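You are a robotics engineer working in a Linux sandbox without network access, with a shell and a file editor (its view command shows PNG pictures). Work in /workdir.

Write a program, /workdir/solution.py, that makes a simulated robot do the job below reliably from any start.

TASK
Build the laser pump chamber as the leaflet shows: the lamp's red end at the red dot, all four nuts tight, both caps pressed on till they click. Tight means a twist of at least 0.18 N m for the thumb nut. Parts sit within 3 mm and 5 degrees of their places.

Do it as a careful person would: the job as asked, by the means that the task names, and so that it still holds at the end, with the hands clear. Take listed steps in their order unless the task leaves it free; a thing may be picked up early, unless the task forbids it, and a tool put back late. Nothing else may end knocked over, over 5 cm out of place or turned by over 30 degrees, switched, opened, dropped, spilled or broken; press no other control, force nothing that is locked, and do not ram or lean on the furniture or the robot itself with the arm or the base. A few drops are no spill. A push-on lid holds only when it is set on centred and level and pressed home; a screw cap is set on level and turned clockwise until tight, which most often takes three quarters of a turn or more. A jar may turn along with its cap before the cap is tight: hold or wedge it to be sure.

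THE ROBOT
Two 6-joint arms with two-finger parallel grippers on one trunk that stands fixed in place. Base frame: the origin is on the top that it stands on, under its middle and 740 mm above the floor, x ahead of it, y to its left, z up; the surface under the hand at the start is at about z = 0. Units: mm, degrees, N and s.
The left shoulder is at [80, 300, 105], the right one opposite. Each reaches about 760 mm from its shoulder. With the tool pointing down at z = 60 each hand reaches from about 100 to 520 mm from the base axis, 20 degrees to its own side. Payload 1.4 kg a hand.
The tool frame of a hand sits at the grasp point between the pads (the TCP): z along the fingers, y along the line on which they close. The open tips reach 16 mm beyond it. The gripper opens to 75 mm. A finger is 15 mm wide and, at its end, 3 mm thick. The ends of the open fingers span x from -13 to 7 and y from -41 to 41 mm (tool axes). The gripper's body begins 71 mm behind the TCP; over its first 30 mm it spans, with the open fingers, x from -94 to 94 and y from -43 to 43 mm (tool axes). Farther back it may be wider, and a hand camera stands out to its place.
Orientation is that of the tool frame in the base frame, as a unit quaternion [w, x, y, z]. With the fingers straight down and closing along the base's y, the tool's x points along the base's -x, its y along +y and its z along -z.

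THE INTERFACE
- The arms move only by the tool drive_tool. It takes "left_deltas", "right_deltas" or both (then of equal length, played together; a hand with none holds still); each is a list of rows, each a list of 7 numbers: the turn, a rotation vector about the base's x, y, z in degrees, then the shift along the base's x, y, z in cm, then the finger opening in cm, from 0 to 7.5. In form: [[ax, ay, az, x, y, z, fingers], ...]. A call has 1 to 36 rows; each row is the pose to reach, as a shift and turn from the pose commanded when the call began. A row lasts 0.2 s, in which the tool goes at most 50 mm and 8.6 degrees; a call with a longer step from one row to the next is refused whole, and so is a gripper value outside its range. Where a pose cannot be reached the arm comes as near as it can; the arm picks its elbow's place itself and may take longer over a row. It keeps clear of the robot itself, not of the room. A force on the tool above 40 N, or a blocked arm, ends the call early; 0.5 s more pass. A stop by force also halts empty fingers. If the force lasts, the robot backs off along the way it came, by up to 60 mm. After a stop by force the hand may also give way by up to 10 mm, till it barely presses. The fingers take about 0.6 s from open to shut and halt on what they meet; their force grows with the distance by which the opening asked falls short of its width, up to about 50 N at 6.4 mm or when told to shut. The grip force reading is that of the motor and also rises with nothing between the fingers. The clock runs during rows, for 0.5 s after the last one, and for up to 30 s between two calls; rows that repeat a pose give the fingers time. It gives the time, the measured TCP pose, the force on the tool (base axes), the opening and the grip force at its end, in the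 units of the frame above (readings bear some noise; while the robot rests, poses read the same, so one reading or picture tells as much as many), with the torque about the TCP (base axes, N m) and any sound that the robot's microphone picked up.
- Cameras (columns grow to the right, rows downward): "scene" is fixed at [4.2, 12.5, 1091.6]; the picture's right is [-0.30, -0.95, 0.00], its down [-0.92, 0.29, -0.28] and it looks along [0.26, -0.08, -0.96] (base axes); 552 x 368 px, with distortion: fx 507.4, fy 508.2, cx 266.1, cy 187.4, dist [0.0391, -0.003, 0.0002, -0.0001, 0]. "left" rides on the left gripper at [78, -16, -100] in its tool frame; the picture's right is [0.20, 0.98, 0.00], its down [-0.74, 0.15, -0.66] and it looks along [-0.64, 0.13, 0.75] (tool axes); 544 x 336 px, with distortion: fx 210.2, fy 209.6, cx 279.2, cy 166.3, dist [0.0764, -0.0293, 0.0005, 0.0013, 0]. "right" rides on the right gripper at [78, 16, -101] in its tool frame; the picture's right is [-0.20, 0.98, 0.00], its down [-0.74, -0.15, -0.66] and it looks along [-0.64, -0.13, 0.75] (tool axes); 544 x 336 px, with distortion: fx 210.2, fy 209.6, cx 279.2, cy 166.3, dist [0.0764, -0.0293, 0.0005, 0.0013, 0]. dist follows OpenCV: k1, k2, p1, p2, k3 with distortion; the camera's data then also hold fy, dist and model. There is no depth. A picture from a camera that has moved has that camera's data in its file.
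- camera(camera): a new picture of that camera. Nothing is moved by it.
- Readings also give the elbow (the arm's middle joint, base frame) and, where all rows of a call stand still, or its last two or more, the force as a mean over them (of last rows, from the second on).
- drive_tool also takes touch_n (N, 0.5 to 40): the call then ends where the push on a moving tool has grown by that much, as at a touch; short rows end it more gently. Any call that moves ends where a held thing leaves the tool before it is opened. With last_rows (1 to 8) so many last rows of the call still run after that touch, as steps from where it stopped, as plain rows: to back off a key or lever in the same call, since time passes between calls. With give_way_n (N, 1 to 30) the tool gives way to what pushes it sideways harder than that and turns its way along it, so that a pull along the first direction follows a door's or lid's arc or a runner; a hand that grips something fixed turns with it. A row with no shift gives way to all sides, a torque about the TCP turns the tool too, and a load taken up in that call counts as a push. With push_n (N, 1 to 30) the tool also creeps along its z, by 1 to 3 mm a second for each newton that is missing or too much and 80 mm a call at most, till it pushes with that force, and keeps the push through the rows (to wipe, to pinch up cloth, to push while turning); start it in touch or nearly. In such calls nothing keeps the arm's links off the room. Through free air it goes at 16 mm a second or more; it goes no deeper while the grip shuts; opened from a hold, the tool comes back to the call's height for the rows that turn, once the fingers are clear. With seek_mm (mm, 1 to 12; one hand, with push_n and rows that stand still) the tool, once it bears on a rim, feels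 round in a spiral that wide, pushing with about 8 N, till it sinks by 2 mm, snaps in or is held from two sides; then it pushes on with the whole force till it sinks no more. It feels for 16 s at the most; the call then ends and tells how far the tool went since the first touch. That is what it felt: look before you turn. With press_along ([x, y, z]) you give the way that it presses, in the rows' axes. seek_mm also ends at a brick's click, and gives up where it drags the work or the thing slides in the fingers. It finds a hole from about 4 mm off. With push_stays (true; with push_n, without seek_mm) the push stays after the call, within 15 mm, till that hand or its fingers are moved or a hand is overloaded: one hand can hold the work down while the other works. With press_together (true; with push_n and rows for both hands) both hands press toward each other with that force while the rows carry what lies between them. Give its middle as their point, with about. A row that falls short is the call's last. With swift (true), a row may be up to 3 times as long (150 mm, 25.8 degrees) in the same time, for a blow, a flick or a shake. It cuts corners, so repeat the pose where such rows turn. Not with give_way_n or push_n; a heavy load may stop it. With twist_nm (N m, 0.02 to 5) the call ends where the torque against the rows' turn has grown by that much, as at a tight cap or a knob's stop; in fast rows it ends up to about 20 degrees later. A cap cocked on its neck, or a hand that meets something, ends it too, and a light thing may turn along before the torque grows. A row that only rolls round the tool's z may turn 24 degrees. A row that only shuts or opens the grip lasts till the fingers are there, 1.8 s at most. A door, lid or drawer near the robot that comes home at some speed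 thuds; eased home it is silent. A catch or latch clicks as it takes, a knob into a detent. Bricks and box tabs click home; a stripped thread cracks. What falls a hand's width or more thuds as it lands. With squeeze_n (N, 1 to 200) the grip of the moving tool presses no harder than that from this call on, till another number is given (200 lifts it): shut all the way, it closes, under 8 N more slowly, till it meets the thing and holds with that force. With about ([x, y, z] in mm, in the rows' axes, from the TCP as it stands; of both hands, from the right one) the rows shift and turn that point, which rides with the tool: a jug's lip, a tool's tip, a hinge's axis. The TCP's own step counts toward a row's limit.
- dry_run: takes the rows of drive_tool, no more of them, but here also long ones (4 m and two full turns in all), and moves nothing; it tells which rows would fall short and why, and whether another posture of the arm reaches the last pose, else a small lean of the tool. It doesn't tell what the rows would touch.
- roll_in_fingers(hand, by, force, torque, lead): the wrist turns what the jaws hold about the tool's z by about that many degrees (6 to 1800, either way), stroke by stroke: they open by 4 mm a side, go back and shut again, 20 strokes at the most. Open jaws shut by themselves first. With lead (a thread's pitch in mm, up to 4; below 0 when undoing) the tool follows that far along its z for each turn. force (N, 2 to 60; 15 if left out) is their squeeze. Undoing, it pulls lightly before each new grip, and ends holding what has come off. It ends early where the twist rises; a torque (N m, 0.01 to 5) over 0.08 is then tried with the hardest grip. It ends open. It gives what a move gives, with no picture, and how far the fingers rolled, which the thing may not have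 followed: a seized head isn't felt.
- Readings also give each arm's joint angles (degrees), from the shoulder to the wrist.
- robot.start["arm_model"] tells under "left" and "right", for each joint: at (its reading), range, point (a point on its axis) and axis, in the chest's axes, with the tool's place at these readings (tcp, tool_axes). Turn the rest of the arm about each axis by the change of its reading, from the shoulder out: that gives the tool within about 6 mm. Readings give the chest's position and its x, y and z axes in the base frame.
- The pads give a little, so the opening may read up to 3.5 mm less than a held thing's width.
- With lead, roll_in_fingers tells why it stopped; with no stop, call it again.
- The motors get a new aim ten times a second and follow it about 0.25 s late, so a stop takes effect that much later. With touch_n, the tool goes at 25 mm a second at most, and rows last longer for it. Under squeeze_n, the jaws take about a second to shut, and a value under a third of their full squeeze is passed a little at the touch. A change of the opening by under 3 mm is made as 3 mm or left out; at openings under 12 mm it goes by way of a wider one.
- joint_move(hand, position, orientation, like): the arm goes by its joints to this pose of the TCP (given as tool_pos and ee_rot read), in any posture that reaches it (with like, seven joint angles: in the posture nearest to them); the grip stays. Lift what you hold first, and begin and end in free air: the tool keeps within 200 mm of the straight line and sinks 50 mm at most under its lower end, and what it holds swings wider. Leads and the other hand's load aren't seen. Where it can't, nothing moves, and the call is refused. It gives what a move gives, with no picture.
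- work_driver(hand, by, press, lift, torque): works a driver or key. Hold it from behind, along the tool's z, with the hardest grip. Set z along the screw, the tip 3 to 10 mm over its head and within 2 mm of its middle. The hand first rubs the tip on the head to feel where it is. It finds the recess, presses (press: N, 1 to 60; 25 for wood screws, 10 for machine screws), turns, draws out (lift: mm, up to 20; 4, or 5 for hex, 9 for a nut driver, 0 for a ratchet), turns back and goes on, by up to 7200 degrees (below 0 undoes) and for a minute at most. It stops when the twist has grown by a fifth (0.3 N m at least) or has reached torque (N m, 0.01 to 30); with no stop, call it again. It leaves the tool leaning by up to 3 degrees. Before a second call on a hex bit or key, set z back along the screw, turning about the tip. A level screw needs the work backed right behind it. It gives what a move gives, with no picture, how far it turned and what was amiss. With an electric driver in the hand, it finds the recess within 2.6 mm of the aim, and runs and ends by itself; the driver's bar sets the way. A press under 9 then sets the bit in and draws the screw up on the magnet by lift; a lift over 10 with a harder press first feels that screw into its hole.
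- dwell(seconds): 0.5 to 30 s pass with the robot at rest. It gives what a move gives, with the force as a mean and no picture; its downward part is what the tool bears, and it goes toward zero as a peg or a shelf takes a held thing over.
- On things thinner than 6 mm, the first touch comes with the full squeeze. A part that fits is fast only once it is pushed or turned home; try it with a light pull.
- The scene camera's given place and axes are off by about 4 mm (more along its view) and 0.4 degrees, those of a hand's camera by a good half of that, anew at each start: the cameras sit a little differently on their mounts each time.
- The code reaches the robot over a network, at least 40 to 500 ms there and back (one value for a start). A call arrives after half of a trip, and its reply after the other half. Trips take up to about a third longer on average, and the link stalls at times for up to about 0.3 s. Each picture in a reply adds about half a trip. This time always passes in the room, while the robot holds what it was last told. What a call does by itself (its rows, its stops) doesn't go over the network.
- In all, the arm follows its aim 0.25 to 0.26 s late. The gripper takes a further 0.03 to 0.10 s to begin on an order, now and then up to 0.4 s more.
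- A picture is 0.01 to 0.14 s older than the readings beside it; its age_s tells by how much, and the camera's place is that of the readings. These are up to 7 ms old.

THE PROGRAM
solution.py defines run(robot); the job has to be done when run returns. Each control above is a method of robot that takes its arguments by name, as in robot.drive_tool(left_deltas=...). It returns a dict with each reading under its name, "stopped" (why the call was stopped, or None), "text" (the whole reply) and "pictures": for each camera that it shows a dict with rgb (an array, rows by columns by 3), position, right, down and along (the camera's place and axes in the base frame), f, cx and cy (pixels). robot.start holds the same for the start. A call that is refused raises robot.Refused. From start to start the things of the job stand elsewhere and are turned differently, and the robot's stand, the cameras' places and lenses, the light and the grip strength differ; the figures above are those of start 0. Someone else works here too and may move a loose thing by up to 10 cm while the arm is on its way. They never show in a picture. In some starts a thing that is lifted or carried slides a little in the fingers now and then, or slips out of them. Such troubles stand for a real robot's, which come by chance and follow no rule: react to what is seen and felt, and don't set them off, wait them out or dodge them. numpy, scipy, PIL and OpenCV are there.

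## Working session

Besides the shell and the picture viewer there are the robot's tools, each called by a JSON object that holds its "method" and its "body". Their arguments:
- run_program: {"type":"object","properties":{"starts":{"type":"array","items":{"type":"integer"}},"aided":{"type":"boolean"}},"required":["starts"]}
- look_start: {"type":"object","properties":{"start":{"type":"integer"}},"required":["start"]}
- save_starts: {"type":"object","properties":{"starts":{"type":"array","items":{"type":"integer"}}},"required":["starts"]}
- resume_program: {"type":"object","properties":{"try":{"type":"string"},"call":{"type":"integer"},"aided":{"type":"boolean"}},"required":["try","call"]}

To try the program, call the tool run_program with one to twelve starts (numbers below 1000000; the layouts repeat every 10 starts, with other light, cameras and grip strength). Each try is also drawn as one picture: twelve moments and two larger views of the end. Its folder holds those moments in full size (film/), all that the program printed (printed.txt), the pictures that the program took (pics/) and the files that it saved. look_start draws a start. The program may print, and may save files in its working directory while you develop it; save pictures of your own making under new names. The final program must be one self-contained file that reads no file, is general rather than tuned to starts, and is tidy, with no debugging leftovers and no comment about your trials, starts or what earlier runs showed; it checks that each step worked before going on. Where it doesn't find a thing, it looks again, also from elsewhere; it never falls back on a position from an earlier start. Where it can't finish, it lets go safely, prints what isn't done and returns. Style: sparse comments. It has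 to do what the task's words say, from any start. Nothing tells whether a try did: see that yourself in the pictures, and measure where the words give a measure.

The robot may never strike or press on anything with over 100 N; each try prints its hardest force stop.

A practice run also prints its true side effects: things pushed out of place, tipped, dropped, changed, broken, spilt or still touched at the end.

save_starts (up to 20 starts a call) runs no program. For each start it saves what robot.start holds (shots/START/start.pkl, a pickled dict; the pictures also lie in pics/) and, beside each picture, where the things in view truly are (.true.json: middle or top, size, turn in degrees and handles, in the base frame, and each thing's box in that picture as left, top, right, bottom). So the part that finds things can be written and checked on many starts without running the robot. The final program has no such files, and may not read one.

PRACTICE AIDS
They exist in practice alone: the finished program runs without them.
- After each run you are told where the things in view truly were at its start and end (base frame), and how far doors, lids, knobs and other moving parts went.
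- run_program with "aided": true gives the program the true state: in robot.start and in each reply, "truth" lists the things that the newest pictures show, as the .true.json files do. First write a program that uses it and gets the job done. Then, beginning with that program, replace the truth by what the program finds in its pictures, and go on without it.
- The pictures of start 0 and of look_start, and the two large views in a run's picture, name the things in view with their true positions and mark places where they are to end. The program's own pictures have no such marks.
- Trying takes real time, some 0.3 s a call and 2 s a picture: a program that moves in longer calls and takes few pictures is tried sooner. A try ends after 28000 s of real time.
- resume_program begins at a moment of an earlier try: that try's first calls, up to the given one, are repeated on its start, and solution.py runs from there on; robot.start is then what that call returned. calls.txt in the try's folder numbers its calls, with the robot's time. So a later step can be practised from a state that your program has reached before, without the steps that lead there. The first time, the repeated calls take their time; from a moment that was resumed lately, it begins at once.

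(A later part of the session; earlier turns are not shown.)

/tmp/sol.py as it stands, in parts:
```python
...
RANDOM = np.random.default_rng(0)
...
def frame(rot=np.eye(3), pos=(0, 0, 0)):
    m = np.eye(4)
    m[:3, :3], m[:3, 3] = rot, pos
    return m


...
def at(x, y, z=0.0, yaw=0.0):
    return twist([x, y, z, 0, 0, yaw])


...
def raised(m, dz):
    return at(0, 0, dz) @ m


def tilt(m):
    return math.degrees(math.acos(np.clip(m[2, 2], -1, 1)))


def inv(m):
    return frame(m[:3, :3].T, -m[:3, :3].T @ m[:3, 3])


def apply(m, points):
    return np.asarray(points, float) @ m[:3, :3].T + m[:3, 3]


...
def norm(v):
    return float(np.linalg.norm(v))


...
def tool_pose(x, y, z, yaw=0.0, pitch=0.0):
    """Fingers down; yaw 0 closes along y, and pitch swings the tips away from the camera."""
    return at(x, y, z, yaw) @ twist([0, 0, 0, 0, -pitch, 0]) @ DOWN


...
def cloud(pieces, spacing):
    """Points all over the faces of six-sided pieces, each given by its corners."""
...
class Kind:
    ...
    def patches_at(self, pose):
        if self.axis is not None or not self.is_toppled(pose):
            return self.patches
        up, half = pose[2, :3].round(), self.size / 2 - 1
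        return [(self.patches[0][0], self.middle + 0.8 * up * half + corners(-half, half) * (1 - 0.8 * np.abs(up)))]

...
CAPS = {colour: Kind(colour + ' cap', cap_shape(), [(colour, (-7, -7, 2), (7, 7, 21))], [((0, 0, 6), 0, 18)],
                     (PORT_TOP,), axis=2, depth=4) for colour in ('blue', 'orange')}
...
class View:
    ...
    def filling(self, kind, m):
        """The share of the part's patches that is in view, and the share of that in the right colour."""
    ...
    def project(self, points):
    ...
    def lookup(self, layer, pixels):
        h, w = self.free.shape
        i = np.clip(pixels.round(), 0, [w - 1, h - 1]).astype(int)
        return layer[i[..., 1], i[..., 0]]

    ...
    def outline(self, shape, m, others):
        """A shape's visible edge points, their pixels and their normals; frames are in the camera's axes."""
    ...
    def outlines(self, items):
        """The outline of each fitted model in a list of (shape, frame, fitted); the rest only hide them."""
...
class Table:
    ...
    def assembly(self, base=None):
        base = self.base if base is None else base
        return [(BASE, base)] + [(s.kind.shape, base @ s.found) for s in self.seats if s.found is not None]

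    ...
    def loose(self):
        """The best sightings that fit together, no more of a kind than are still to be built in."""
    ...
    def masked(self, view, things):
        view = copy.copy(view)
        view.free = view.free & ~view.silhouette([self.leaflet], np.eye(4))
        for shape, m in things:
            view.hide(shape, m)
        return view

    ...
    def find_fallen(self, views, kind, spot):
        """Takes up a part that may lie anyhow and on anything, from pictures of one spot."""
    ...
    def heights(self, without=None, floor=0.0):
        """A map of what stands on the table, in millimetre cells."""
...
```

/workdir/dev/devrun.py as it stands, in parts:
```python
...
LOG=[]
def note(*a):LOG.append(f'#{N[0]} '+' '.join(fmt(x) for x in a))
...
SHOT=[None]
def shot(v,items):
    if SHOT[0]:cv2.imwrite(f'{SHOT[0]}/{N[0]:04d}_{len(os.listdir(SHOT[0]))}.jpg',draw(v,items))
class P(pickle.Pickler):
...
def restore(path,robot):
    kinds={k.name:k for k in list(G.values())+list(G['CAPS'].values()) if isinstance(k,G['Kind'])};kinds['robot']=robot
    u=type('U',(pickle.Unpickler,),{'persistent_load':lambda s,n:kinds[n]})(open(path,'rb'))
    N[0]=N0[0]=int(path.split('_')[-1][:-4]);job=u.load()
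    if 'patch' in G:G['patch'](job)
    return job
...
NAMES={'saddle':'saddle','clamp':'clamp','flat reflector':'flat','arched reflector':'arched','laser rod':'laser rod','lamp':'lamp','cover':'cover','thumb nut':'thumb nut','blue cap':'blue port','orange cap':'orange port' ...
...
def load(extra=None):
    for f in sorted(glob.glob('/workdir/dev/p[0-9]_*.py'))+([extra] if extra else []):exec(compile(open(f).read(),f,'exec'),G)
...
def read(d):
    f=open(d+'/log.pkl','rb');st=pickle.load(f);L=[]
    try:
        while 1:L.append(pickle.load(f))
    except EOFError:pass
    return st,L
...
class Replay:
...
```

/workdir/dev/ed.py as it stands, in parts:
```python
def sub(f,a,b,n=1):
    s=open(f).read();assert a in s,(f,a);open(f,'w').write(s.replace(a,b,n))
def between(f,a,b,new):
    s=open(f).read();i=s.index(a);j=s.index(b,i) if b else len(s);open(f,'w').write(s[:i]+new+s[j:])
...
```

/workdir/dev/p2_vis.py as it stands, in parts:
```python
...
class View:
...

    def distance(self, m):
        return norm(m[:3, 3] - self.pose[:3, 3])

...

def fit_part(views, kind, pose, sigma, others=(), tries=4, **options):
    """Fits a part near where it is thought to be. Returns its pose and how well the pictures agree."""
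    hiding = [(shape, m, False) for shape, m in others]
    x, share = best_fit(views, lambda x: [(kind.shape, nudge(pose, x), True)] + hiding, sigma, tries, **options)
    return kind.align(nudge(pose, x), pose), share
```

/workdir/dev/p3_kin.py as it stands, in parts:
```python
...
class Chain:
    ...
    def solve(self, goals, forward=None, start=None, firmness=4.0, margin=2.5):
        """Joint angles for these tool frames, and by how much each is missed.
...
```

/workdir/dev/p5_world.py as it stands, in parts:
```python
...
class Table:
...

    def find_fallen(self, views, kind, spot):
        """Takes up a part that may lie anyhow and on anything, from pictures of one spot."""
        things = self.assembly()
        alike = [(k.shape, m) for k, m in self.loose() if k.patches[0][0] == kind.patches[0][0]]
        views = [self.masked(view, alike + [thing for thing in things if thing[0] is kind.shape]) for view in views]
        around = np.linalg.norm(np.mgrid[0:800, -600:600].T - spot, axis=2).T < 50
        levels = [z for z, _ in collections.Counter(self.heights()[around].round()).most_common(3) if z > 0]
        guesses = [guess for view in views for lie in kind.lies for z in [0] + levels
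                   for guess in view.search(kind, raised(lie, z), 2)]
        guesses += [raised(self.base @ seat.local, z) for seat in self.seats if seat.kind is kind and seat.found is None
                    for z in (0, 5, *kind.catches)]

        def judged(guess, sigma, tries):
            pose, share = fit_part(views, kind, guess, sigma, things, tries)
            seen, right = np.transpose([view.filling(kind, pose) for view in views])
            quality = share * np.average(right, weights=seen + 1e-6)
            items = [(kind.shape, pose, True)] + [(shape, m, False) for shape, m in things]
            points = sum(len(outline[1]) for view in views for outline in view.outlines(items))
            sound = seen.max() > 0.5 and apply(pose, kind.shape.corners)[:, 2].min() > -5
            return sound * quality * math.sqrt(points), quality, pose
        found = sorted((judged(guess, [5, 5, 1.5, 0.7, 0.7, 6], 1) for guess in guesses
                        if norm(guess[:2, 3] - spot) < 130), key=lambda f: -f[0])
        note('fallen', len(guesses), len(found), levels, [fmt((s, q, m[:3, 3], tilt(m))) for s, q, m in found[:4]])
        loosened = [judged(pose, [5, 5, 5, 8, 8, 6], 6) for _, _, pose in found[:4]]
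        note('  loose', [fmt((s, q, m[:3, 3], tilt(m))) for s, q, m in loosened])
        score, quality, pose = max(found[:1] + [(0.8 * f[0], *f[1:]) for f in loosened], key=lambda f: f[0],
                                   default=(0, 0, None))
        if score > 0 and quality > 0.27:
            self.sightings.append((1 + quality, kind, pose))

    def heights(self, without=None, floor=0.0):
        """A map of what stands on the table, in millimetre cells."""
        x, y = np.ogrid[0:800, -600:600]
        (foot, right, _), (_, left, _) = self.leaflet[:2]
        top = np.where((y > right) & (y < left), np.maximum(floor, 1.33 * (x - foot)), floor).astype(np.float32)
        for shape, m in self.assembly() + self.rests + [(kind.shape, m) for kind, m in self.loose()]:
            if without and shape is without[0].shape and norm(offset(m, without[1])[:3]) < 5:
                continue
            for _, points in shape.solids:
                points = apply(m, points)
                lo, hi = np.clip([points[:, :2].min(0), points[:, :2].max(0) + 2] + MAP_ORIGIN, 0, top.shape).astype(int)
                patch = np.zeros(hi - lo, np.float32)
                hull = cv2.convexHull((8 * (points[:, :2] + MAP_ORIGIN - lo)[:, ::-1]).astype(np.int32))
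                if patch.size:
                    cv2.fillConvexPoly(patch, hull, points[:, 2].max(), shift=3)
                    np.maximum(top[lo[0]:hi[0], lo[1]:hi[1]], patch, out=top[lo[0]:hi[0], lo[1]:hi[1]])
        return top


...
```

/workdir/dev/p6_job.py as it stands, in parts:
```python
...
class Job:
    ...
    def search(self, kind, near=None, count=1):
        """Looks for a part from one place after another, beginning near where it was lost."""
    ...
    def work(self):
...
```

View /workdir/runs/028_start78/film.png

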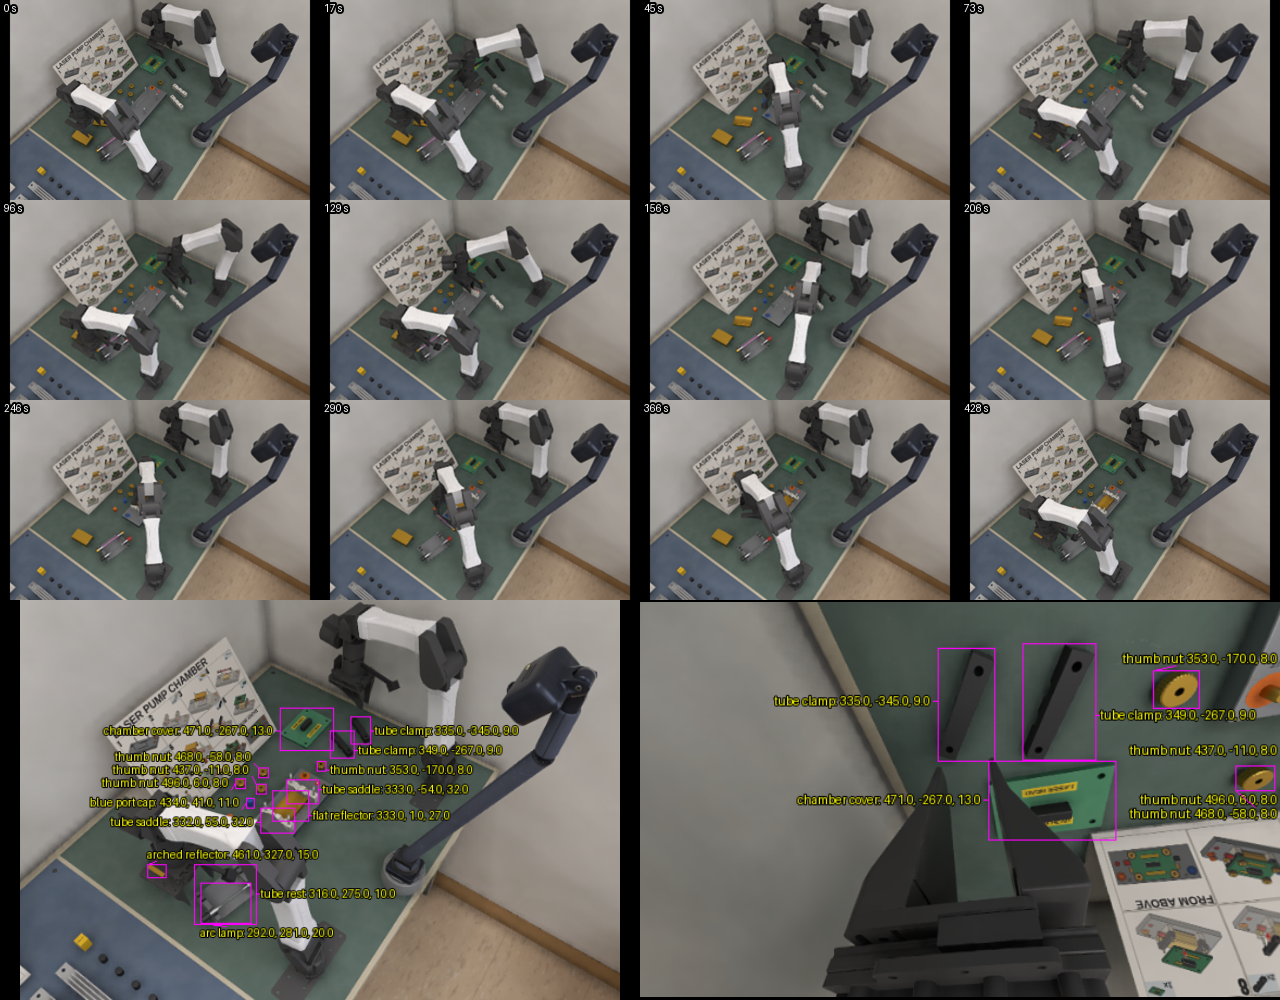

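```bash
cd /workdir
cat /tmp/t7.py; cat /tmp/t8.py; cat dev/ed.py; ls runs/026_start57/*.pkl | tr '\n' ' '; tail -25 runs/028_start77/calls.txt | cut -c1-200
```

```text
exec(open('/workdir/dev/sv.py').read())
import time
devrun.N[0]=0
for d in sys.argv[1:]:
    devrun.N[0]=0;R=devrun.Replay(d);job=Job(R);Job.search=lambda *a,**k:0
    job.survey();tb=job.table;out=[]
    for seat in tb.seats:
        k=seat.kind;t=time.time()
        P=[p for m in tb.poses(k) for p in job.plans(k,m,tb.base@seat.local)]
        if not P:out.append(k.name+' NONE');seat.found=seat.local;continue
        p=min(P,key=lambda p:p.cost);out.append(f'{k.name[:5]} {p.arm.side[0]} {p.cost:.1f} ({time.time()-t:.0f}s)');tb.forget(k,p.pose);seat.found=seat.local
    print(d,'; '.join(out))
exec(open('/workdir/dev/sv.py').read())
d='runs/026_start58'
R=devrun.Replay(d);R.L=R.L[85:];R.upto=109
job=devrun.restore(d+'/state_85.pkl',R)
def stop(*a):raise devrun.End()
Job.free_hands=stop
try:job.work()
except devrun.End:pass
import pickle
devrun.P(open('/tmp/s58.pkl','wb')).dump(job)
tb=job.table;print([(k.name,m[:3,3].round(),round(tilt(m))) for k,m in tb.loose()][:3])
pose=tb.poses(SADDLE)[0];kind=SADDLE
maps=job.maps((kind,pose))
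x,y,_=pose[:3,2];print(pose.round(2))
middle=at(*apply(pose,kind.middle),math.degrees(math.atan2(-x,y)))
for arm,yaw,lean in itertools.product(job.arms,(0,180),(0,12)):
    grasp=tool_pose(0,0,1,yaw,lean)@at(0,0,-16);t=np.array([middle@grasp]);q,miss=arm.solve(t)
    print(arm.side,yaw,lean,job.costs(arm,t,30,40,maps),miss,q.round(),round(yaw_of(t[0])))
print(len(list(job.rolls(kind,pose))))
def sub(f,a,b,n=1):
    s=open(f).read();assert a in s,(f,a);open(f,'w').write(s.replace(a,b,n))
def between(f,a,b,new):
    s=open(f).read();i=s.index(a);j=s.index(b,i) if b else len(s);open(f,'w').write(s[:i]+new+s[j:])
p1,p2,p3,p4,p5,p6=['/workdir/dev/'+x+'.py' for x in('p1_geom','p2_vis','p3_kin','p4_arm','p5_world','p6_job')]
runs/026_start57/log.pkl runs/026_start57/state_111.pkl runs/026_start57/state_136.pkl runs/026_start57/state_158.pkl runs/026_start57/state_185.pkl runs/026_start57/state_209.pkl runs/026_start57/state_234.pkl runs/026_start57/state_257.pkl runs/026_start57/state_337.pkl runs/026_start57/state_38.pkl runs/026_start57/state_417.pkl runs/026_start57/state_514.pkl runs/026_start57/state_60.pkl runs/026_start57/state_616.pkl runs/026_start57/state_649.pkl runs/026_start57/state_84.pkl 381 644.9 s camera
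382 647.7 s dry_run
383 647.8 s dry_run
384 647.8 s dry_run
385 647.9 s dry_run
386 648.0 s dry_run
387 648.0 s dry_run
388 648.1 s dry_run
389 651.8 s drive_tool
390 651.8 s camera
391 654.1 s drive_tool
392 655.5 s drive_tool
393 660.1 s drive_tool
394 660.1 s camera
395 662.8 s drive_tool
396 664.2 s drive_tool
397 665.9 s dry_run
398 666.0 s dry_run
399 666.0 s dry_run
400 666.1 s dry_run
401 666.2 s dry_run
402 666.2 s dry_run
403 666.3 s dry_run
404 670.1 s drive_tool
405 671.1 s drive_tool
```

```bash
cd /workdir && cat dev/sv.py && cat > /tmp/t9.py <<'E'
exec(open('/workdir/dev/sv.py').read())
d='runs/026_start57'
R=devrun.Replay(d)
job=devrun.restore(d+'/state_185.pkl',R)
arm=job.arms[0];print(arm.low,arm.high,arm.points.round(),arm.home)
for x in (200,220,242,260):
  for lean in (-40,-30,-20,-10,0,15):
    t=tool_pose(x,-306,4,0,lean)@at(0,0,-16)
    q,miss=arm.solve([t,raised(t,38)]);print(x,lean,q[0].round(),miss.round(1))
E
OMP_NUM_THREADS=1 python3 /tmp/t9.py
```

```text
# survey replay: returns job + views
import sys;sys.path.insert(0,'/workdir/dev')
import devrun,glob,pickle
devrun.load();globals().update({k:v for k,v in devrun.G.items() if not k.startswith('__')})
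def survey(d):
    devrun.N[0]=0;devrun.LOG.clear();R=devrun.Replay(d);job=Job(R);V=[]
    scan=Table.scan;Table.scan=lambda s,v,*a:V.append(v)
    try:job.survey()
    finally:Table.scan=scan
    return job,V,R
[-148.  -88.    2.  -88.    2. -118.] [173. 118. 175.  88. 178. 118.] [[  60. -300.   64.]
 [  80. -300.  105.]
 [ 195. -299.  343.]
 [ 447. -297.  361.]
 [ 484. -297.  286.]
 [ 444. -297.  252.]] [ 0.45 25.83 73.7  81.8  89.69  0.14]
200 -40 [ -1.  28. 117.  74.  90.  -5.] [0. 0.]
200 -30 [ -1.  18. 124.  68.  90.  -5.] [0. 0.]
200 -20 [ -1.   7. 130.  62.  90.  -5.] [0. 0.]
200 -10 [ -1.  -4. 136.  57.  90.  -5.] [0. 0.]
200 0 [ -1. -16. 143.  52.  90.  -5.] [0. 0.]
200 15 [ -2. -36. 152.  47.  89.  -6.] [0. 0.]
220 -40 [ -1.  31. 112.  76.  90.  -5.] [0. 0.]
220 -30 [ -1.  21. 118.  69.  90.  -5.] [0. 0.]
220 -20 [ -1.  11. 125.  63.  90.  -5.] [0. 0.]
220 -10 [ -1.   0. 132.  56.  90.  -5.] [0. 0.]
220 0 [ -1. -11. 139.  51.  90.  -5.] [0. 0.]
220 15 [ -2. -30. 150.  43.  89.  -6.] [0. 0.]
242 -40 [ -1.  35. 105.  79.  90.  -4.] [0.  1.3]
242 -30 [ -1.  25. 112.  71.  90.  -5.] [0. 0.]
242 -20 [ -1.  15. 120.  64.  90.  -5.] [0. 0.]
242 -10 [ -1.   5. 127.  57.  90.  -5.] [0. 0.]
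242 0 [ -1.  -6. 135.  50.  90.  -5.] [0. 0.]
242 15 [ -1. -23. 147.  40.  89.  -5.] [0. 0.]
260 -40 [ -1.  38. 100.  81.  90.  -4.] [0.  6.1]
260 -30 [ -1.  29. 107.  73.  90.  -5.] [0. 0.]
260 -20 [ -1.  19. 115.  65.  90.  -5.] [0. 0.]
260 -10 [ -1.   9. 123.  57.  90.  -5.] [0. 0.]
260 0 [ -1.  -2. 131.  49.  90.  -5.] [0. 0.]
260 15 [ -1. -18. 144.  38.  89.  -5.] [0. 0.]
```

```bash
cd /workdir && mkdir -p ff && cat > dev/grab.py <<'E'
# replays runs and saves every find_fallen case to ff/
exec(open('/workdir/dev/sv.py').read())
import os,re
for d in sys.argv[1:]:
    devrun.load(d+'/extra.py' if os.path.exists(d+'/extra.py') else None);G=devrun.G
    notes=open(d+'/notes.txt').read()
    want=[int(n) for n in re.findall(r'#(\d+) fallen',notes)]
    states=sorted(int(f.split('_')[-1][:-4]) for f in glob.glob(d+'/state_*.pkl'))
    st,L=devrun.read(d)
    orig=G['Table'].find_fallen
    for s in sorted({max(x for x in states if x<w) for w in want}):
        nxt=min([x for x in states if x>s],default=1e9);mine=[w for w in want if s<w<=nxt][:3]
        R=devrun.Replay(d);R.L=R.L[s:];R.upto=max(mine)+1
        job=devrun.restore(f'{d}/state_{s}.pkl',R)
        def ff(self,views,kind,spot):
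            n=devrun.N[0];T=[]
            for c in L[max(0,n-12):n][::-1]:
                if isinstance(c[2],dict):T+=[t for t in c[2].get('truth') or [] if t['name'] and not any(t['name']==u['name'] and np.linalg.norm(np.array(t['centre'])-u['centre'])<3 for u in T)]
            devrun.P(open(f'ff/{d[5:8]}_{d.split("start")[1]}_{n}.pkl','wb')).dump((job,views,kind,spot,T));print(d,n,kind.name,flush=True)
            orig(self,views,kind,spot)
        G['Table'].find_fallen=ff
        if 'DROPPED' in G:
            cuts=[(int(a),float(b)) for a,b in re.findall(r'#(\d+) DROP \D+ ([\d.]+)',notes) if s<int(a)<=nxt]
            G['DROPPED'].clear()
            class Rg:
                def __init__(s):s.v=[0,cuts[0][1]**(1/1.5)] if cuts else [1]
                def random(s):return s.v.pop(0) if s.v else 1
            G['RNG'][0]=Rg()
        try:job.work()
        except devrun.End:pass
E
export OMP_NUM_THREADS=1; (timeout 570 python3 dev/grab.py runs/027_start6[0-4] > /tmp/g1.txt 2>&1 &); timeout 570 python3 dev/grab.py runs/027_start6[5-9] runs/026_start5* > /tmp/g2.txt 2>&1; cat /tmp/g1.txt /tmp/g2.txt | grep -v Trouble | cut -c1-150 | tail -70 | tr '\n' ';'
```

```text
Traceback (most recent call last):;  File "/workdir/dev/grab.py", line 29, in <module>;    try:job.work();        ~~~~~~~~^^;  File "/workdir/dev/p6_job.py", line 601, in work;    step();    ~~~~^^;  File "/workdir/dev/p6_job.py", line 594, in build;    if not self.install(seat):;           ~~~~~~~~~~~~^^^^^^;  File "/workdir/dev/p6_job.py", line 573, in install;    self.examine(kind, lost);    ~~~~~~~~~~~~^^^^^^^^^^^^;  File "/workdir/dev/p6_job.py", line 104, in examine;    table.find_fallen(views, kind, spot);    ~~~~~~~~~~~~~~~~~^^^^^^^^^^^^^^^^^^^;  File "/workdir/dev/grab.py", line 19, in ff;    devrun.P(open(f'ff/{d[5:8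]}_{d.split("start")[1]}_{n}.pkl','wb')).dump((job,views,kind,spot,T));print(d,n,kind.name,flush=True);                                                                                                    ~~~~~^^^^^^^^^^^^^^^^^^^^^^^^^^;TypeError: <lambda>() got an unexpected keyword argument 'flush';Traceback (most recent call last):;  File "/workdir/dev/grab.py", line 29, in <module>;    try:job.work();        ~~~~~~~~^^;  File "/workdir/dev/p6_job.py", line 601, in work;    step();    ~~~~^^;  File "/workdir/dev/p6_job.py", line 594, in build;    if not self.install(seat):;           ~~~~~~~~~~~~^^^^^^;  File "/workdir/dev/p6_job.py", line 573, in install;    self.examine(kind, lost);    ~~~~~~~~~~~~^^^^^^^^^^^^;  File "/workdir/dev/p6_job.py", line 104, in examine;    table.find_fallen(views, kind, spot);    ~~~~~~~~~~~~~~~~~^^^^^^^^^^^^^^^^^^^;  File "/workdir/dev/grab.py", line 19, in ff;    devrun.P(open(f'ff/{d[5:8]}_{d.split("start")[1]}_{n}.pkl','wb')).dump((job,views,kind,spot,T));print(d,n,kind.name,flush=True);                                                                                                    ~~~~~^^^^^^^^^^^^^^^^^^^^^^^^^^;TypeError: <lambda>() got an unexpected keyword argument 'flush';
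```

```bash
cd /workdir && sed -i 's/print(d,n,kind.name,flush=True)/print(d[5:],n,kind.name)/' dev/grab.py; export OMP_NUM_THREADS=1; timeout 560 python3 -u dev/grab.py runs/027_start6[0-4] > /tmp/g1.txt 2>&1 & timeout 560 python3 -u dev/grab.py runs/027_start6[5-9] runs/026_start5* > /tmp/g2.txt 2>&1; wait; cat /tmp/g1.txt /tmp/g2.txt | grep -v Trouble | cut -c1-150 | tail -70 | tr '\n' ';'; ls ff | wc -l; du -sh ff
```

```text
027_start60 107 flat reflector;027_start60 113 flat reflector;027_start60 119 flat reflector;027_start61 130 laser rod;027_start62 82 saddle;027_start63 216 clamp;027_start63 278 clamp;027_start63 297 clamp;027_start63 324 cover;027_start63 642 thumb nut;027_start64 58 saddle;027_start64 90 saddle;027_start64 96 saddle;027_start64 102 saddle;027_start65 169 lamp;027_start65 213 arched reflector;027_start65 318 cover;027_start65 540 thumb nut;027_start66 131 laser rod;027_start66 175 lamp;027_start66 216 arched reflector;027_start66 472 clamp;027_start66 574 cover;027_start66 858 thumb nut;027_start66 882 thumb nut;027_start66 906 thumb nut;027_start66 1093 thumb nut;027_start67 94 saddle;027_start67 118 saddle;027_start67 194 laser rod;027_start67 235 lamp;027_start67 254 lamp;027_start67 344 clamp;027_start68 70 saddle;027_start68 618 thumb nut;027_start69 596 thumb nut;Traceback (most recent call last):;  File "/workdir/dev/grab.py", line 29, in <module>;    try:job.work();        ~~~~~~~~^^;  File "/workdir/dev/p6_job.py", line 601, in work;    step();    ~~~~^^;  File "/workdir/dev/p6_job.py", line 594, in build;    if not self.install(seat):;           ~~~~~~~~~~~~^^^^^^;  File "/workdir/dev/p6_job.py", line 580, in install;    plan = self.fetch(seat, lost, 2 * attempt);  File "/workdir/dev/p6_job.py", line 543, in fetch;    self.pick(plan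);    ~~~~~~~~~^^^^^^;  File "/workdir/dev/p6_job.py", line 270, in pick;    table.sight_base(arm, view, slack);    ~~~~~~~~~~~~~~~~^^^^^^^^^^^^^^^^^^;  File "/workdir/dev/p5_world.py", line 102, in sight_base;    return self.learn(arm, view, nudge(self.base, x)) if share > 0.45 else None;           ~~~~~~~~~~^^^^^^^^^^^^^^^^^^^^^^^^^^^^^^^^;  File "/workdir/dev/p5_world.py", line 83, in learn;    self.base = arm.learn(view.q, in_tool, self.base, 100 if self.floating else 1e-3);                ~~~~~~~~~^^^^^^^^^^^^^^^^^^^^^^^^^^^^^^^^^^^^^^^^^^^^^^^^^^^^^^^^^^^^;  File "/workdir/dev/p3_kin.py", line 95, in learn;    self.high = self.ranges[1] - np.eye(6)[3] * max(0, 1.4 * x[3] - 1)  # or the camera meets the forearm;                ^^^^^^^^^^^;AttributeError: 'Arm' object has no attribute 'ranges';36
413M	ff
```

```bash
cd /workdir
cat > dev/ffe.py <<'E'
exec(open('/workdir/dev/sv.py').read())
import time,os
def case(f):
    kinds={k.name:k for k in list(devrun.G.values())+list(CAPS.values()) if isinstance(k,Kind)};kinds['robot']=None
    return type('U',(pickle.Unpickler,),{'persistent_load':lambda s,n:kinds[n]})(open(f,'rb')).load()
def centre(kind,m):return apply(m,kind.middle)
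def one(f,draw=False):
    job,views,kind,spot,T=case(f);tb=job.table;n=len(tb.sightings);t=time.time();devrun.LOG.clear()
    old=list(tb.sightings);tb.find_fallen(views,kind,spot);new=[s for s in tb.sightings if not any(s is o for o in old) and s[0]>1]
    T=[t_ for t_ in T if devrun.NAMES[kind.name] in t_['name']]
    tr=min(T,key=lambda t_:norm(np.array(t_['centre'])[:2]-spot),default=None)
    if new:
        q,_,m=new[0];c=centre(kind,m);tr=min(T,key=lambda t_:norm(np.array(t_['centre'])-c),default=None)
        s=f"q{q-1:.2f} tilt{tilt(m):.0f} err{(c-tr['centre']).round(0) if tr else c.round()}"
        if draw:
            for v in views:shot(v,[(kind.shape,m,True)])
    else:s='NONE'
    print(f[3:-4],kind.name[:6],s,'T',tr and (np.round(tr['centre']).astype(int).tolist(),tr['tilt']),f'{time.time()-t:.0f}s')
if __name__=='__main__':
    if os.environ.get('D'):os.system('rm -rf /tmp/shots;mkdir -p /tmp/shots');devrun.SHOT[0]='/tmp/shots'
    for f in sys.argv[1:]:
        one(f,os.environ.get('D'))
        if os.environ.get('D'):print('\n'.join(l[:400] for l in devrun.LOG))
E
cat > ffe.sh <<'E'
#!/bin/bash
cd /workdir; export OMP_NUM_THREADS=1
ls ff/${1:-}*.pkl | xargs -P2 -n4 python3 dev/ffe.py 2>&1 | sort | cut -c1-200
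E
chmod +x ffe.sh; rm ff/027_60_11[39].pkl; ./ffe.sh
```

```text
027_60_107 flat r q0.53 tilt0 err[ 6. -0.  1.] T ([418, 133, 7], 0) 2s
027_61_130 laser  NONE T ([363, 46, 102], 5) 4s
027_62_82 saddle NONE T ([333, 4, 32], 0) 2s
027_63_216 clamp q0.48 tilt89 err[-0. -1. -0.] T ([349, -247, 9], 90) 4s
027_63_278 clamp q0.49 tilt1 err[ 1. -3. -0.] T ([310, -297, 9], 0) 3s
027_63_297 clamp q0.58 tilt1 err[ 0. -1. -1.] T ([333, 54, 53], 0) 7s
027_63_324 cover q0.49 tilt0 err[ 0. -2. -1.] T ([448, -240, 13], 0) 2s
027_63_642 thumb  q0.59 tilt1 err[ 0. -1. -0.] T ([327, -54, 77], 0) 5s
027_64_102 saddle q0.58 tilt90 err[ 0.  1. -0.] T ([330, -138, 29], 90) 3s
027_64_58 saddle q0.59 tilt90 err[-0.  0.  0.] T ([330, -138, 29], 90) 3s
027_64_90 saddle q0.57 tilt90 err[ 0.  0. -0.] T ([330, -138, 29], 90) 3s
027_64_96 saddle q0.60 tilt90 err[-0.  1. -0.] T ([330, -138, 29], 90) 3s
027_65_169 lamp q0.42 tilt1 err[ 1.  1. -0.] T ([268, 189, 19], 135) 7s
027_65_213 arched q0.73 tilt1 err[-0.  0. -3.] T ([452, 83, 15], 0) 1s
027_65_318 cover q0.56 tilt10 err[ 1. -1. -0.] T ([436, -184, 25], 11) 2s
027_65_540 thumb  q0.55 tilt0 err[-2. -1.  0.] T ([463, -16, 8], 0) 1s
027_66_1093 thumb  q0.57 tilt91 err[3. 2. 1.] T ([465, 301, 14], 108) 2s
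027_66_131 laser  q0.66 tilt11 err[ 5. -2. -1.] T ([388, 139, 22], 71) 4s
027_66_175 lamp q0.54 tilt3 err[ 4. -2. -1.] T ([320, 31, 45], 63) 19s
027_66_216 arched NONE T ([357, 23, 104], 1) 2s
027_66_472 clamp q0.59 tilt179 err[ 4. -3. -1.] T ([422, 24, 9], 180) 5s
027_66_574 cover q0.47 tilt12 err[ 3. -3. -2.] T ([424, -21, 26], 12) 2s
027_66_858 thumb  q0.49 tilt91 err[ 441. -331.    9.] T None 2s
027_66_882 thumb  q0.52 tilt180 err[ 473. -300.    5.] T None 2s
027_66_906 thumb  q0.52 tilt180 err[ 477. -343.    5.] T None 2s
027_67_118 saddle q0.62 tilt0 err[ 2. -1.  0.] T ([195, -100, 12], 0) 1s
027_67_194 laser  q0.65 tilt0 err[ 2. -2. -1.] T ([403, 255, 9], 5) 3s
027_67_235 lamp q0.46 tilt4 err[ 2. -1. -1.] T ([293, 240, 19], 171) 15s
027_67_254 lamp q0.43 tilt0 err[ 3. -1. -9.] T ([327, 214, 18], 170) 15s
027_67_344 clamp q0.57 tilt1 err[ 0. -4. -1.] T ([292, -273, 9], 0) 2s
027_67_94 saddle q0.66 tilt90 err[ 1. -2.  1.] T ([311, -166, 9], 90) 1s
027_68_618 thumb  q0.43 tilt90 err[ 8. -0.  0.] T ([422, -36, 13], 90) 3s
027_68_70 saddle q0.55 tilt1 err[ 2.  2. -1.] T ([242, -177, 12], 0) 2s
027_69_596 thumb  q0.59 tilt0 err[-1. -2. -1.] T ([468, -31, 8], 0) 2s
```

```bash
cd /workdir && cat > /tmp/c1.py <<'E'
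import sys;sys.path.insert(0,'/workdir/dev')
from ffe import *
rows=[]
for f in sys.argv[1:]:
    job,views,kind,spot,T=case(f);r=[]
    for v in views:
        im=v.image.clip(0,255).astype(np.uint8).copy()
        for c,_ in kind.patches:
            m=(v.colours[c]&v.free).astype(np.uint8);e=m-cv2.erode(m,None);im[e>0]=(0,255,255) if c!='grey' else im[e>0]
        r.append(im[::-1,::-1,::-1])
    rows.append(np.hstack(r+[r[0]*0]*(3-len(r))))
cv2.imwrite('v/a.png',np.vstack(rows))
E
python3 /tmp/c1.py ff/027_61_130.pkl ff/027_62_82.pkl ff/027_66_216.pkl ff/027_67_254.pkl
```

```text
(no output)
```

View /workdir/v/a.png

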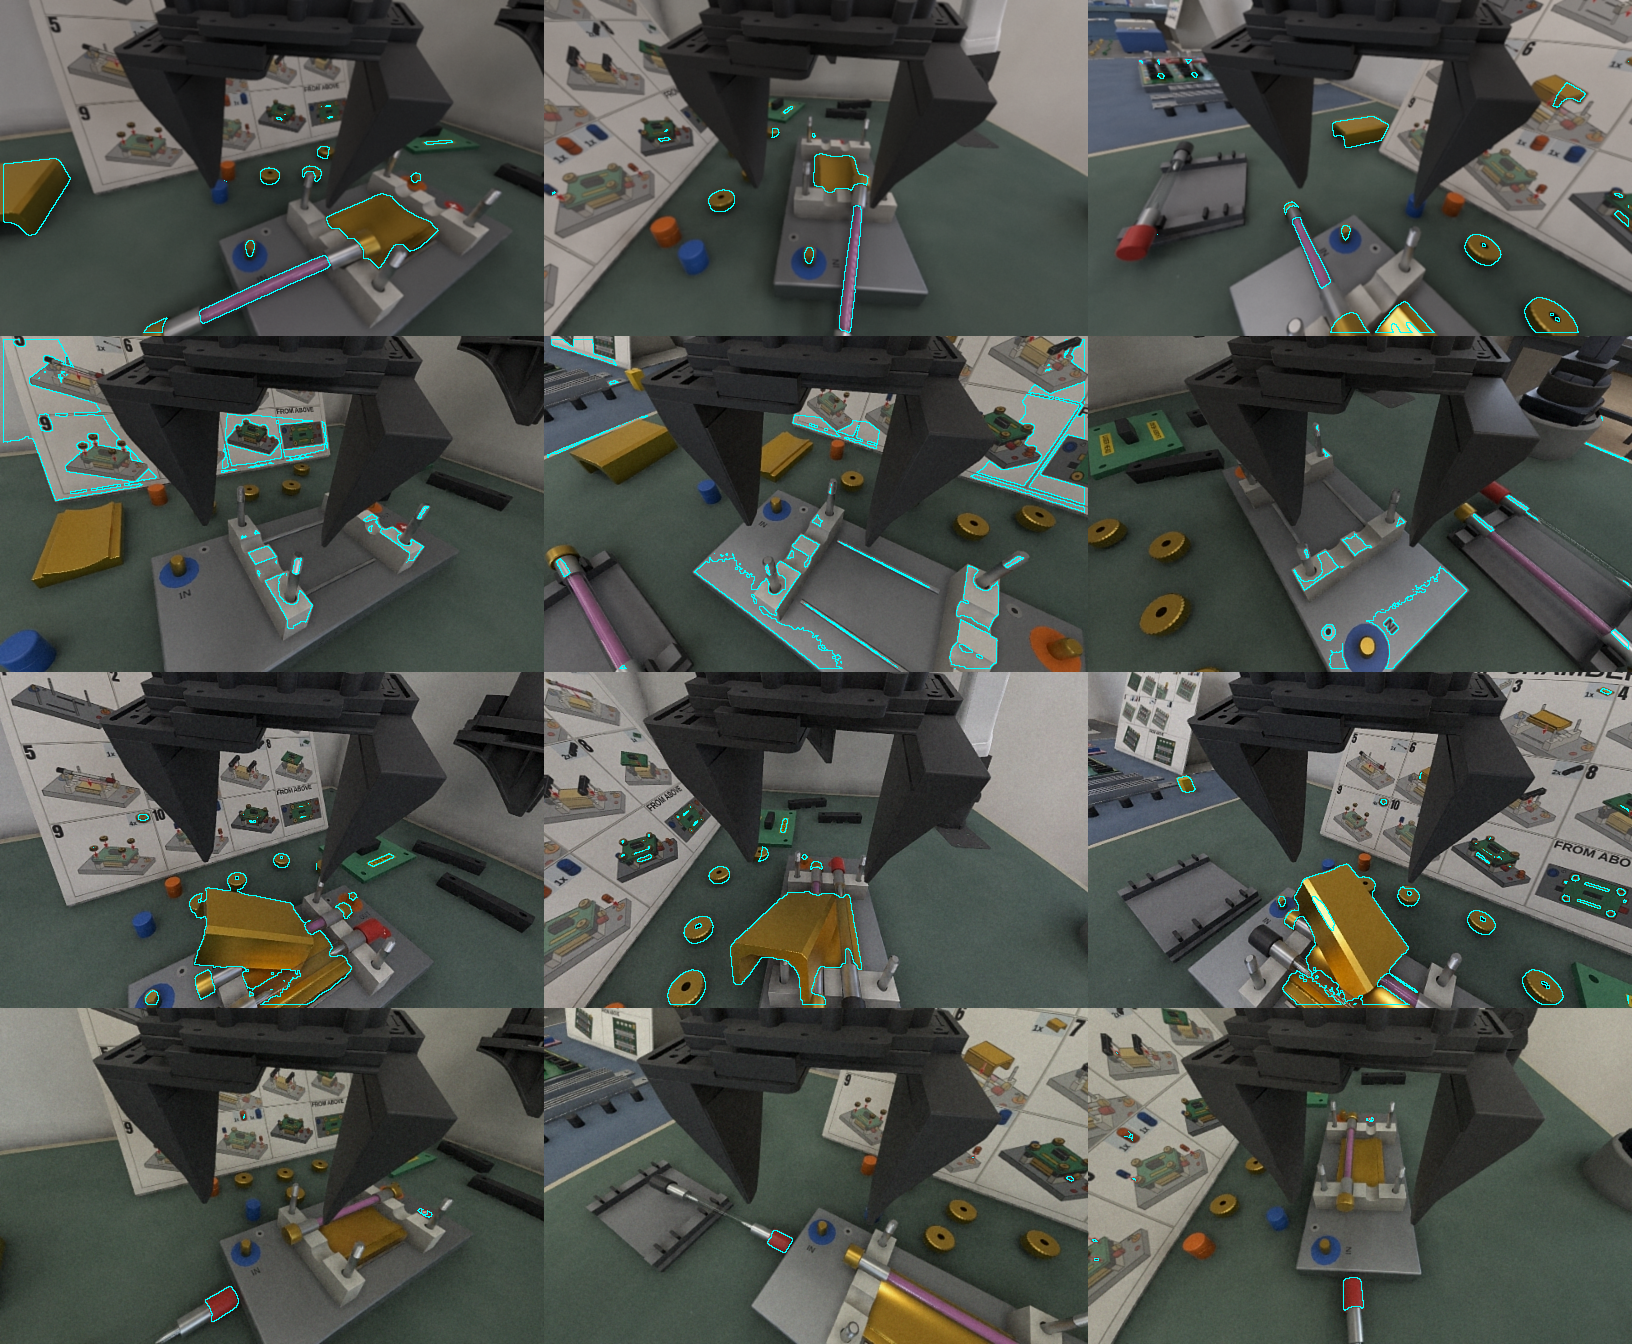

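```bash
cd /workdir && cat > /tmp/e1.py <<'E'
exec(open('/workdir/dev/ed.py').read())
sub(p2,'''    def distance(self, m):''','''    def strays(self, colour, points):
        """How many millimetres each point of the world is from where the picture has that colour."""
        gaps = cv2.distanceTransform((self.free & ~self.colours[colour]).astype(np.uint8) | ~self.free, cv2.DIST_L2, 3)
        points = apply(inv(self.pose), points)
        pixels = self.project(points)
        gap = self.lookup(gaps, pixels) * points[..., 2] / self.focal[0]
        return np.where(self.lookup(self.free, pixels) & (points[..., 2] > 15), gap, np.nan)

    def distance(self, m):''')
sub(p2,"(self.free & ~self.colours[colour]).astype(np.uint8) | ~self.free","(~(self.free & self.colours[colour])).astype(np.uint8)")
sub(p2,'''def fit_part(''','''def colour_fits(views, kind, lie, spot, count=8):
    """Poses near spot, tilted from lie, that put a part's colours where the pictures have them."""
    lie = at(*-apply(lie, kind.middle)) @ lie
    patches = [(colour, apply(lie, cloud([box], 14))) for colour, box in kind.patches_at(lie)]
    homes = np.r_[spot, 35, 0, 0, 0] + RANDOM.uniform(-1, 1, (count, 1, 6)) * [60, 60, 0, 0, 0, 0]
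    x = homes + RANDOM.uniform(-1, 1, (count, 600, 6)) * [50, 50, 35, 20, 20, 180]
    for spread in np.geomspace(14, 1, 14):
        rot = Rotation.from_euler('xyz', x[..., 3:].reshape(-1, 3), degrees=True).as_matrix().reshape(count, -1, 3, 3)
        cost = np.abs(x[..., 3:5]).sum(2) / 400 + np.maximum(0, kind.size.min() / 2 - x[..., 2])
        for view, (colour, points) in itertools.product(views, patches):
            gap = view.strays(colour, points @ rot.swapaxes(2, 3) + x[..., None, :3])
            cost += np.nan_to_num(gap / (gap + spread), nan=0.4).mean(2) * (1 if colour == patches[0][0] else 0.3)
        best = np.take_along_axis(x, cost.argsort(1)[:, :15, None], 1)
        x = best.repeat(10, 1) + spread * RANDOM.normal(size=(count, 150, 6)) * (np.arange(150) % 10 > 0)[:, None] * 0.7
    return [frame(Rotation.from_euler('xyz', b[3:], degrees=True).as_matrix(), b[:3]) @ lie for b in best[:, 0]]


def fit_part(''')
between(p5,'''    def find_fallen(''','''    def heights(''','''    def find_fallen(self, views, kind, spot):
        """Takes up a part that may lie anyhow and on anything, from pictures of one spot. Returns its pose."""
        things = self.assembly()
        alike = [(k.shape, m) for k, m in self.loose() if k.patches[0][0] == kind.patches[0][0]]
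        views = [self.masked(view, alike + [thing for thing in things if thing[0] is kind.shape]) for view in views]
        around = np.linalg.norm(np.mgrid[0:800, -600:600].T - spot, axis=2).T < 50
        levels = [z for z, _ in collections.Counter(self.heights()[around].round()).most_common(3) if z > 0]
        level = [guess for view in views[-3:] for lie in kind.lies for z in [0] + levels
                 for guess in view.search(kind, raised(lie, z), 2)]
        level += [raised(self.base @ seat.local, z) for seat in self.seats if seat.kind is kind and seat.found is None
                  for z in (0, 5, *kind.catches)]

        def judged(guess, sigma, tries, weight):
            pose, share = fit_part(views, kind, guess, sigma, things, tries)
            seen, right = np.transpose([view.filling(kind, pose) for view in views])
            quality = share * math.sqrt(np.average(right, weights=seen + 1e-6))
            items = [(kind.shape, pose, True)] + [(shape, m, False) for shape, m in things]
            points = sum(len(outline[1]) for view in views for outline in view.outlines(items))
            sound = seen.max() > 0.5 and apply(pose, kind.shape.corners)[:, 2].min() > -5
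            return weight * sound * quality ** 2 * math.sqrt(points), quality, pose

        def best(found, count):
            return sorted(found, key=lambda f: -f[0])[:count]
        found = best([judged(guess, [5, 5, 1.5, 0.7, 0.7, 6], 1, 1) for guess in level if norm(guess[:2, 3] - spot) < 130], 3)
        note('fallen', len(level), levels, [fmt((s, q, m[:3, 3], tilt(m))) for s, q, m in found])
        found += best([judged(guess, [4, 4, 4, 6, 6, 5], 2, 0.8) for lie in kind.lies[kind.axis == 1:]
                       for guess in colour_fits(views, kind, lie, spot)], 3)
        note('  colour', [fmt((s, q, m[:3, 3], tilt(m))) for s, q, m in found[-3:]])
        found += [judged(pose, [5, 5, 5, 8, 8, 6], 6, 0.8) for _, _, pose in found]
        note('  loose', [fmt((s, q, m[:3, 3], tilt(m))) for s, q, m in found[-6:]])
        score, quality, pose = best(found, 1)[0]
        if score > 0 and quality > 0.33:
            self.sightings.append((1 + quality, kind, pose))
        return pose

''')
E
python3 /tmp/e1.py; ./ffe.sh
```

```text
027_60_107 flat r q0.54 tilt0 err[ 6. -0.  1.] T ([418, 133, 7], 0) 3s
027_61_130 laser  q0.57 tilt27 err[ 0.  0. -1.] T ([331, 60, 31], 90) 5s
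027_62_82 saddle q0.44 tilt0 err[2. 1. 0.] T ([333, 4, 32], 0) 5s
027_63_216 clamp q0.48 tilt89 err[-0. -1. -0.] T ([349, -247, 9], 90) 6s
027_63_278 clamp q0.51 tilt1 err[ 1. -3. -0.] T ([310, -297, 9], 0) 5s
027_63_297 clamp q0.63 tilt1 err[ 0. -1. -1.] T ([333, 54, 53], 0) 9s
027_63_324 cover q0.56 tilt0 err[ 0. -2. -1.] T ([448, -240, 13], 0) 5s
027_63_642 thumb  q0.61 tilt1 err[ 0. -1. -0.] T ([327, -54, 77], 0) 7s
027_64_102 saddle q0.63 tilt90 err[ 0.  1. -0.] T ([330, -138, 29], 90) 5s
027_64_58 saddle q0.64 tilt90 err[-0.  0.  0.] T ([330, -138, 29], 90) 5s
027_64_90 saddle q0.62 tilt90 err[ 0.  0. -0.] T ([330, -138, 29], 90) 6s
027_64_96 saddle q0.64 tilt90 err[-0.  1. -0.] T ([330, -138, 29], 90) 5s
027_65_169 lamp q0.47 tilt1 err[ 1.  1. -0.] T ([268, 189, 19], 135) 8s
027_65_213 arched q0.73 tilt1 err[-0.  0. -3.] T ([452, 83, 15], 0) 2s
027_65_318 cover q0.64 tilt10 err[ 1. -1. -0.] T ([436, -184, 25], 11) 3s
027_65_540 thumb  q0.57 tilt0 err[-2. -1.  0.] T ([463, -16, 8], 0) 3s
027_66_1093 thumb  q0.58 tilt91 err[3. 2. 1.] T ([465, 301, 14], 108) 5s
027_66_131 laser  q0.71 tilt19 err[ 5. -2. -1.] T ([388, 139, 22], 71) 5s
027_66_175 lamp q0.58 tilt15 err[ 4. -2. -1.] T ([320, 31, 45], 63) 21s
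027_66_216 arched q0.82 tilt26 err[ 4. -2. -1.] T ([365, 25, 57], 27) 4s
027_66_472 clamp q0.64 tilt179 err[ 4. -3. -1.] T ([422, 24, 9], 180) 8s
027_66_574 cover q0.60 tilt12 err[ 3. -3. -2.] T ([424, -21, 26], 12) 5s
027_66_858 thumb  q0.49 tilt91 err[ 441. -331.    9.] T None 5s
027_66_882 thumb  q0.53 tilt180 err[ 473. -300.    5.] T None 5s
027_66_906 thumb  q0.54 tilt180 err[ 477. -343.    5.] T None 5s
027_67_118 saddle q0.74 tilt0 err[ 2. -1.  0.] T ([195, -100, 12], 0) 3s
027_67_194 laser  q0.67 tilt0 err[ 2. -2. -1.] T ([403, 255, 9], 5) 4s
027_67_235 lamp q0.50 tilt4 err[ 2. -1. -1.] T ([293, 240, 19], 171) 15s
027_67_254 lamp q0.46 tilt0 err[ 3. -1. -9.] T ([327, 214, 18], 170) 16s
027_67_344 clamp q0.59 tilt1 err[ 0. -4. -1.] T ([292, -273, 9], 0) 5s
027_67_94 saddle q0.70 tilt90 err[ 1. -2.  1.] T ([311, -166, 9], 90) 3s
027_68_618 thumb  q0.48 tilt90 err[ 8. -0.  0.] T ([422, -36, 13], 90) 6s
027_68_70 saddle q0.63 tilt1 err[ 2.  2. -1.] T ([242, -177, 12], 0) 3s
027_69_596 thumb  q0.61 tilt0 err[-1. -2. -1.] T ([468, -31, 8], 0) 5s
```

```bash
cd /workdir && D=1 OMP_NUM_THREADS=1 python3 dev/ffe.py ff/027_67_254.pkl && python3 - <<'E'
import cv2,glob,numpy as np
I=[cv2.imread(f) for f in sorted(glob.glob('/tmp/shots/*.jpg'))]
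cv2.imwrite('/workdir/v/a.png',np.hstack([i[250:,:] for i in I[1:2]]))
E
```

```text
027_67_254 lamp q0.46 tilt0 err[ 3. -1. -9.] T ([327, 214, 18], 170) 14s
#0 fallen 183 [np.float32(19.0), np.float32(52.0)] ['(3.92 0.46 [329.5 212.7 8.8] 0.46)', '(3.88 0.46 [329.5 212.8 9.3] 0.38)', '(3.88 0.46 [329.5 212.7 9.0] 0.43)']
#0   colour ['(3.35 0.47 [334.0 213.2 13.0] 3.61)', '(1.82 0.35 [320.8 211.1 17.6] 18.45)', '(1.33 0.30 [316.0 208.8 27.2] 41.91)']
#0   loose ['(3.12 0.46 [329.5 212.8 8.9] 0.72)', '(3.12 0.46 [329.5 212.8 8.9] 0.71)', '(3.11 0.46 [329.5 212.8 8.9] 0.69)', '(3.38 0.48 [334.0 213.2 12.9] 3.58)', '(1.96 0.36 [321.8 211.3 17.0] 18.41)', '(1.73 0.34 [317.0 208.8 30.6] 42.68)']
#0 PRINT 027_67_254 lamp q0.46 tilt0 err[ 3. -1. -9.] T ([327, 214, 18] 170) 14s
```

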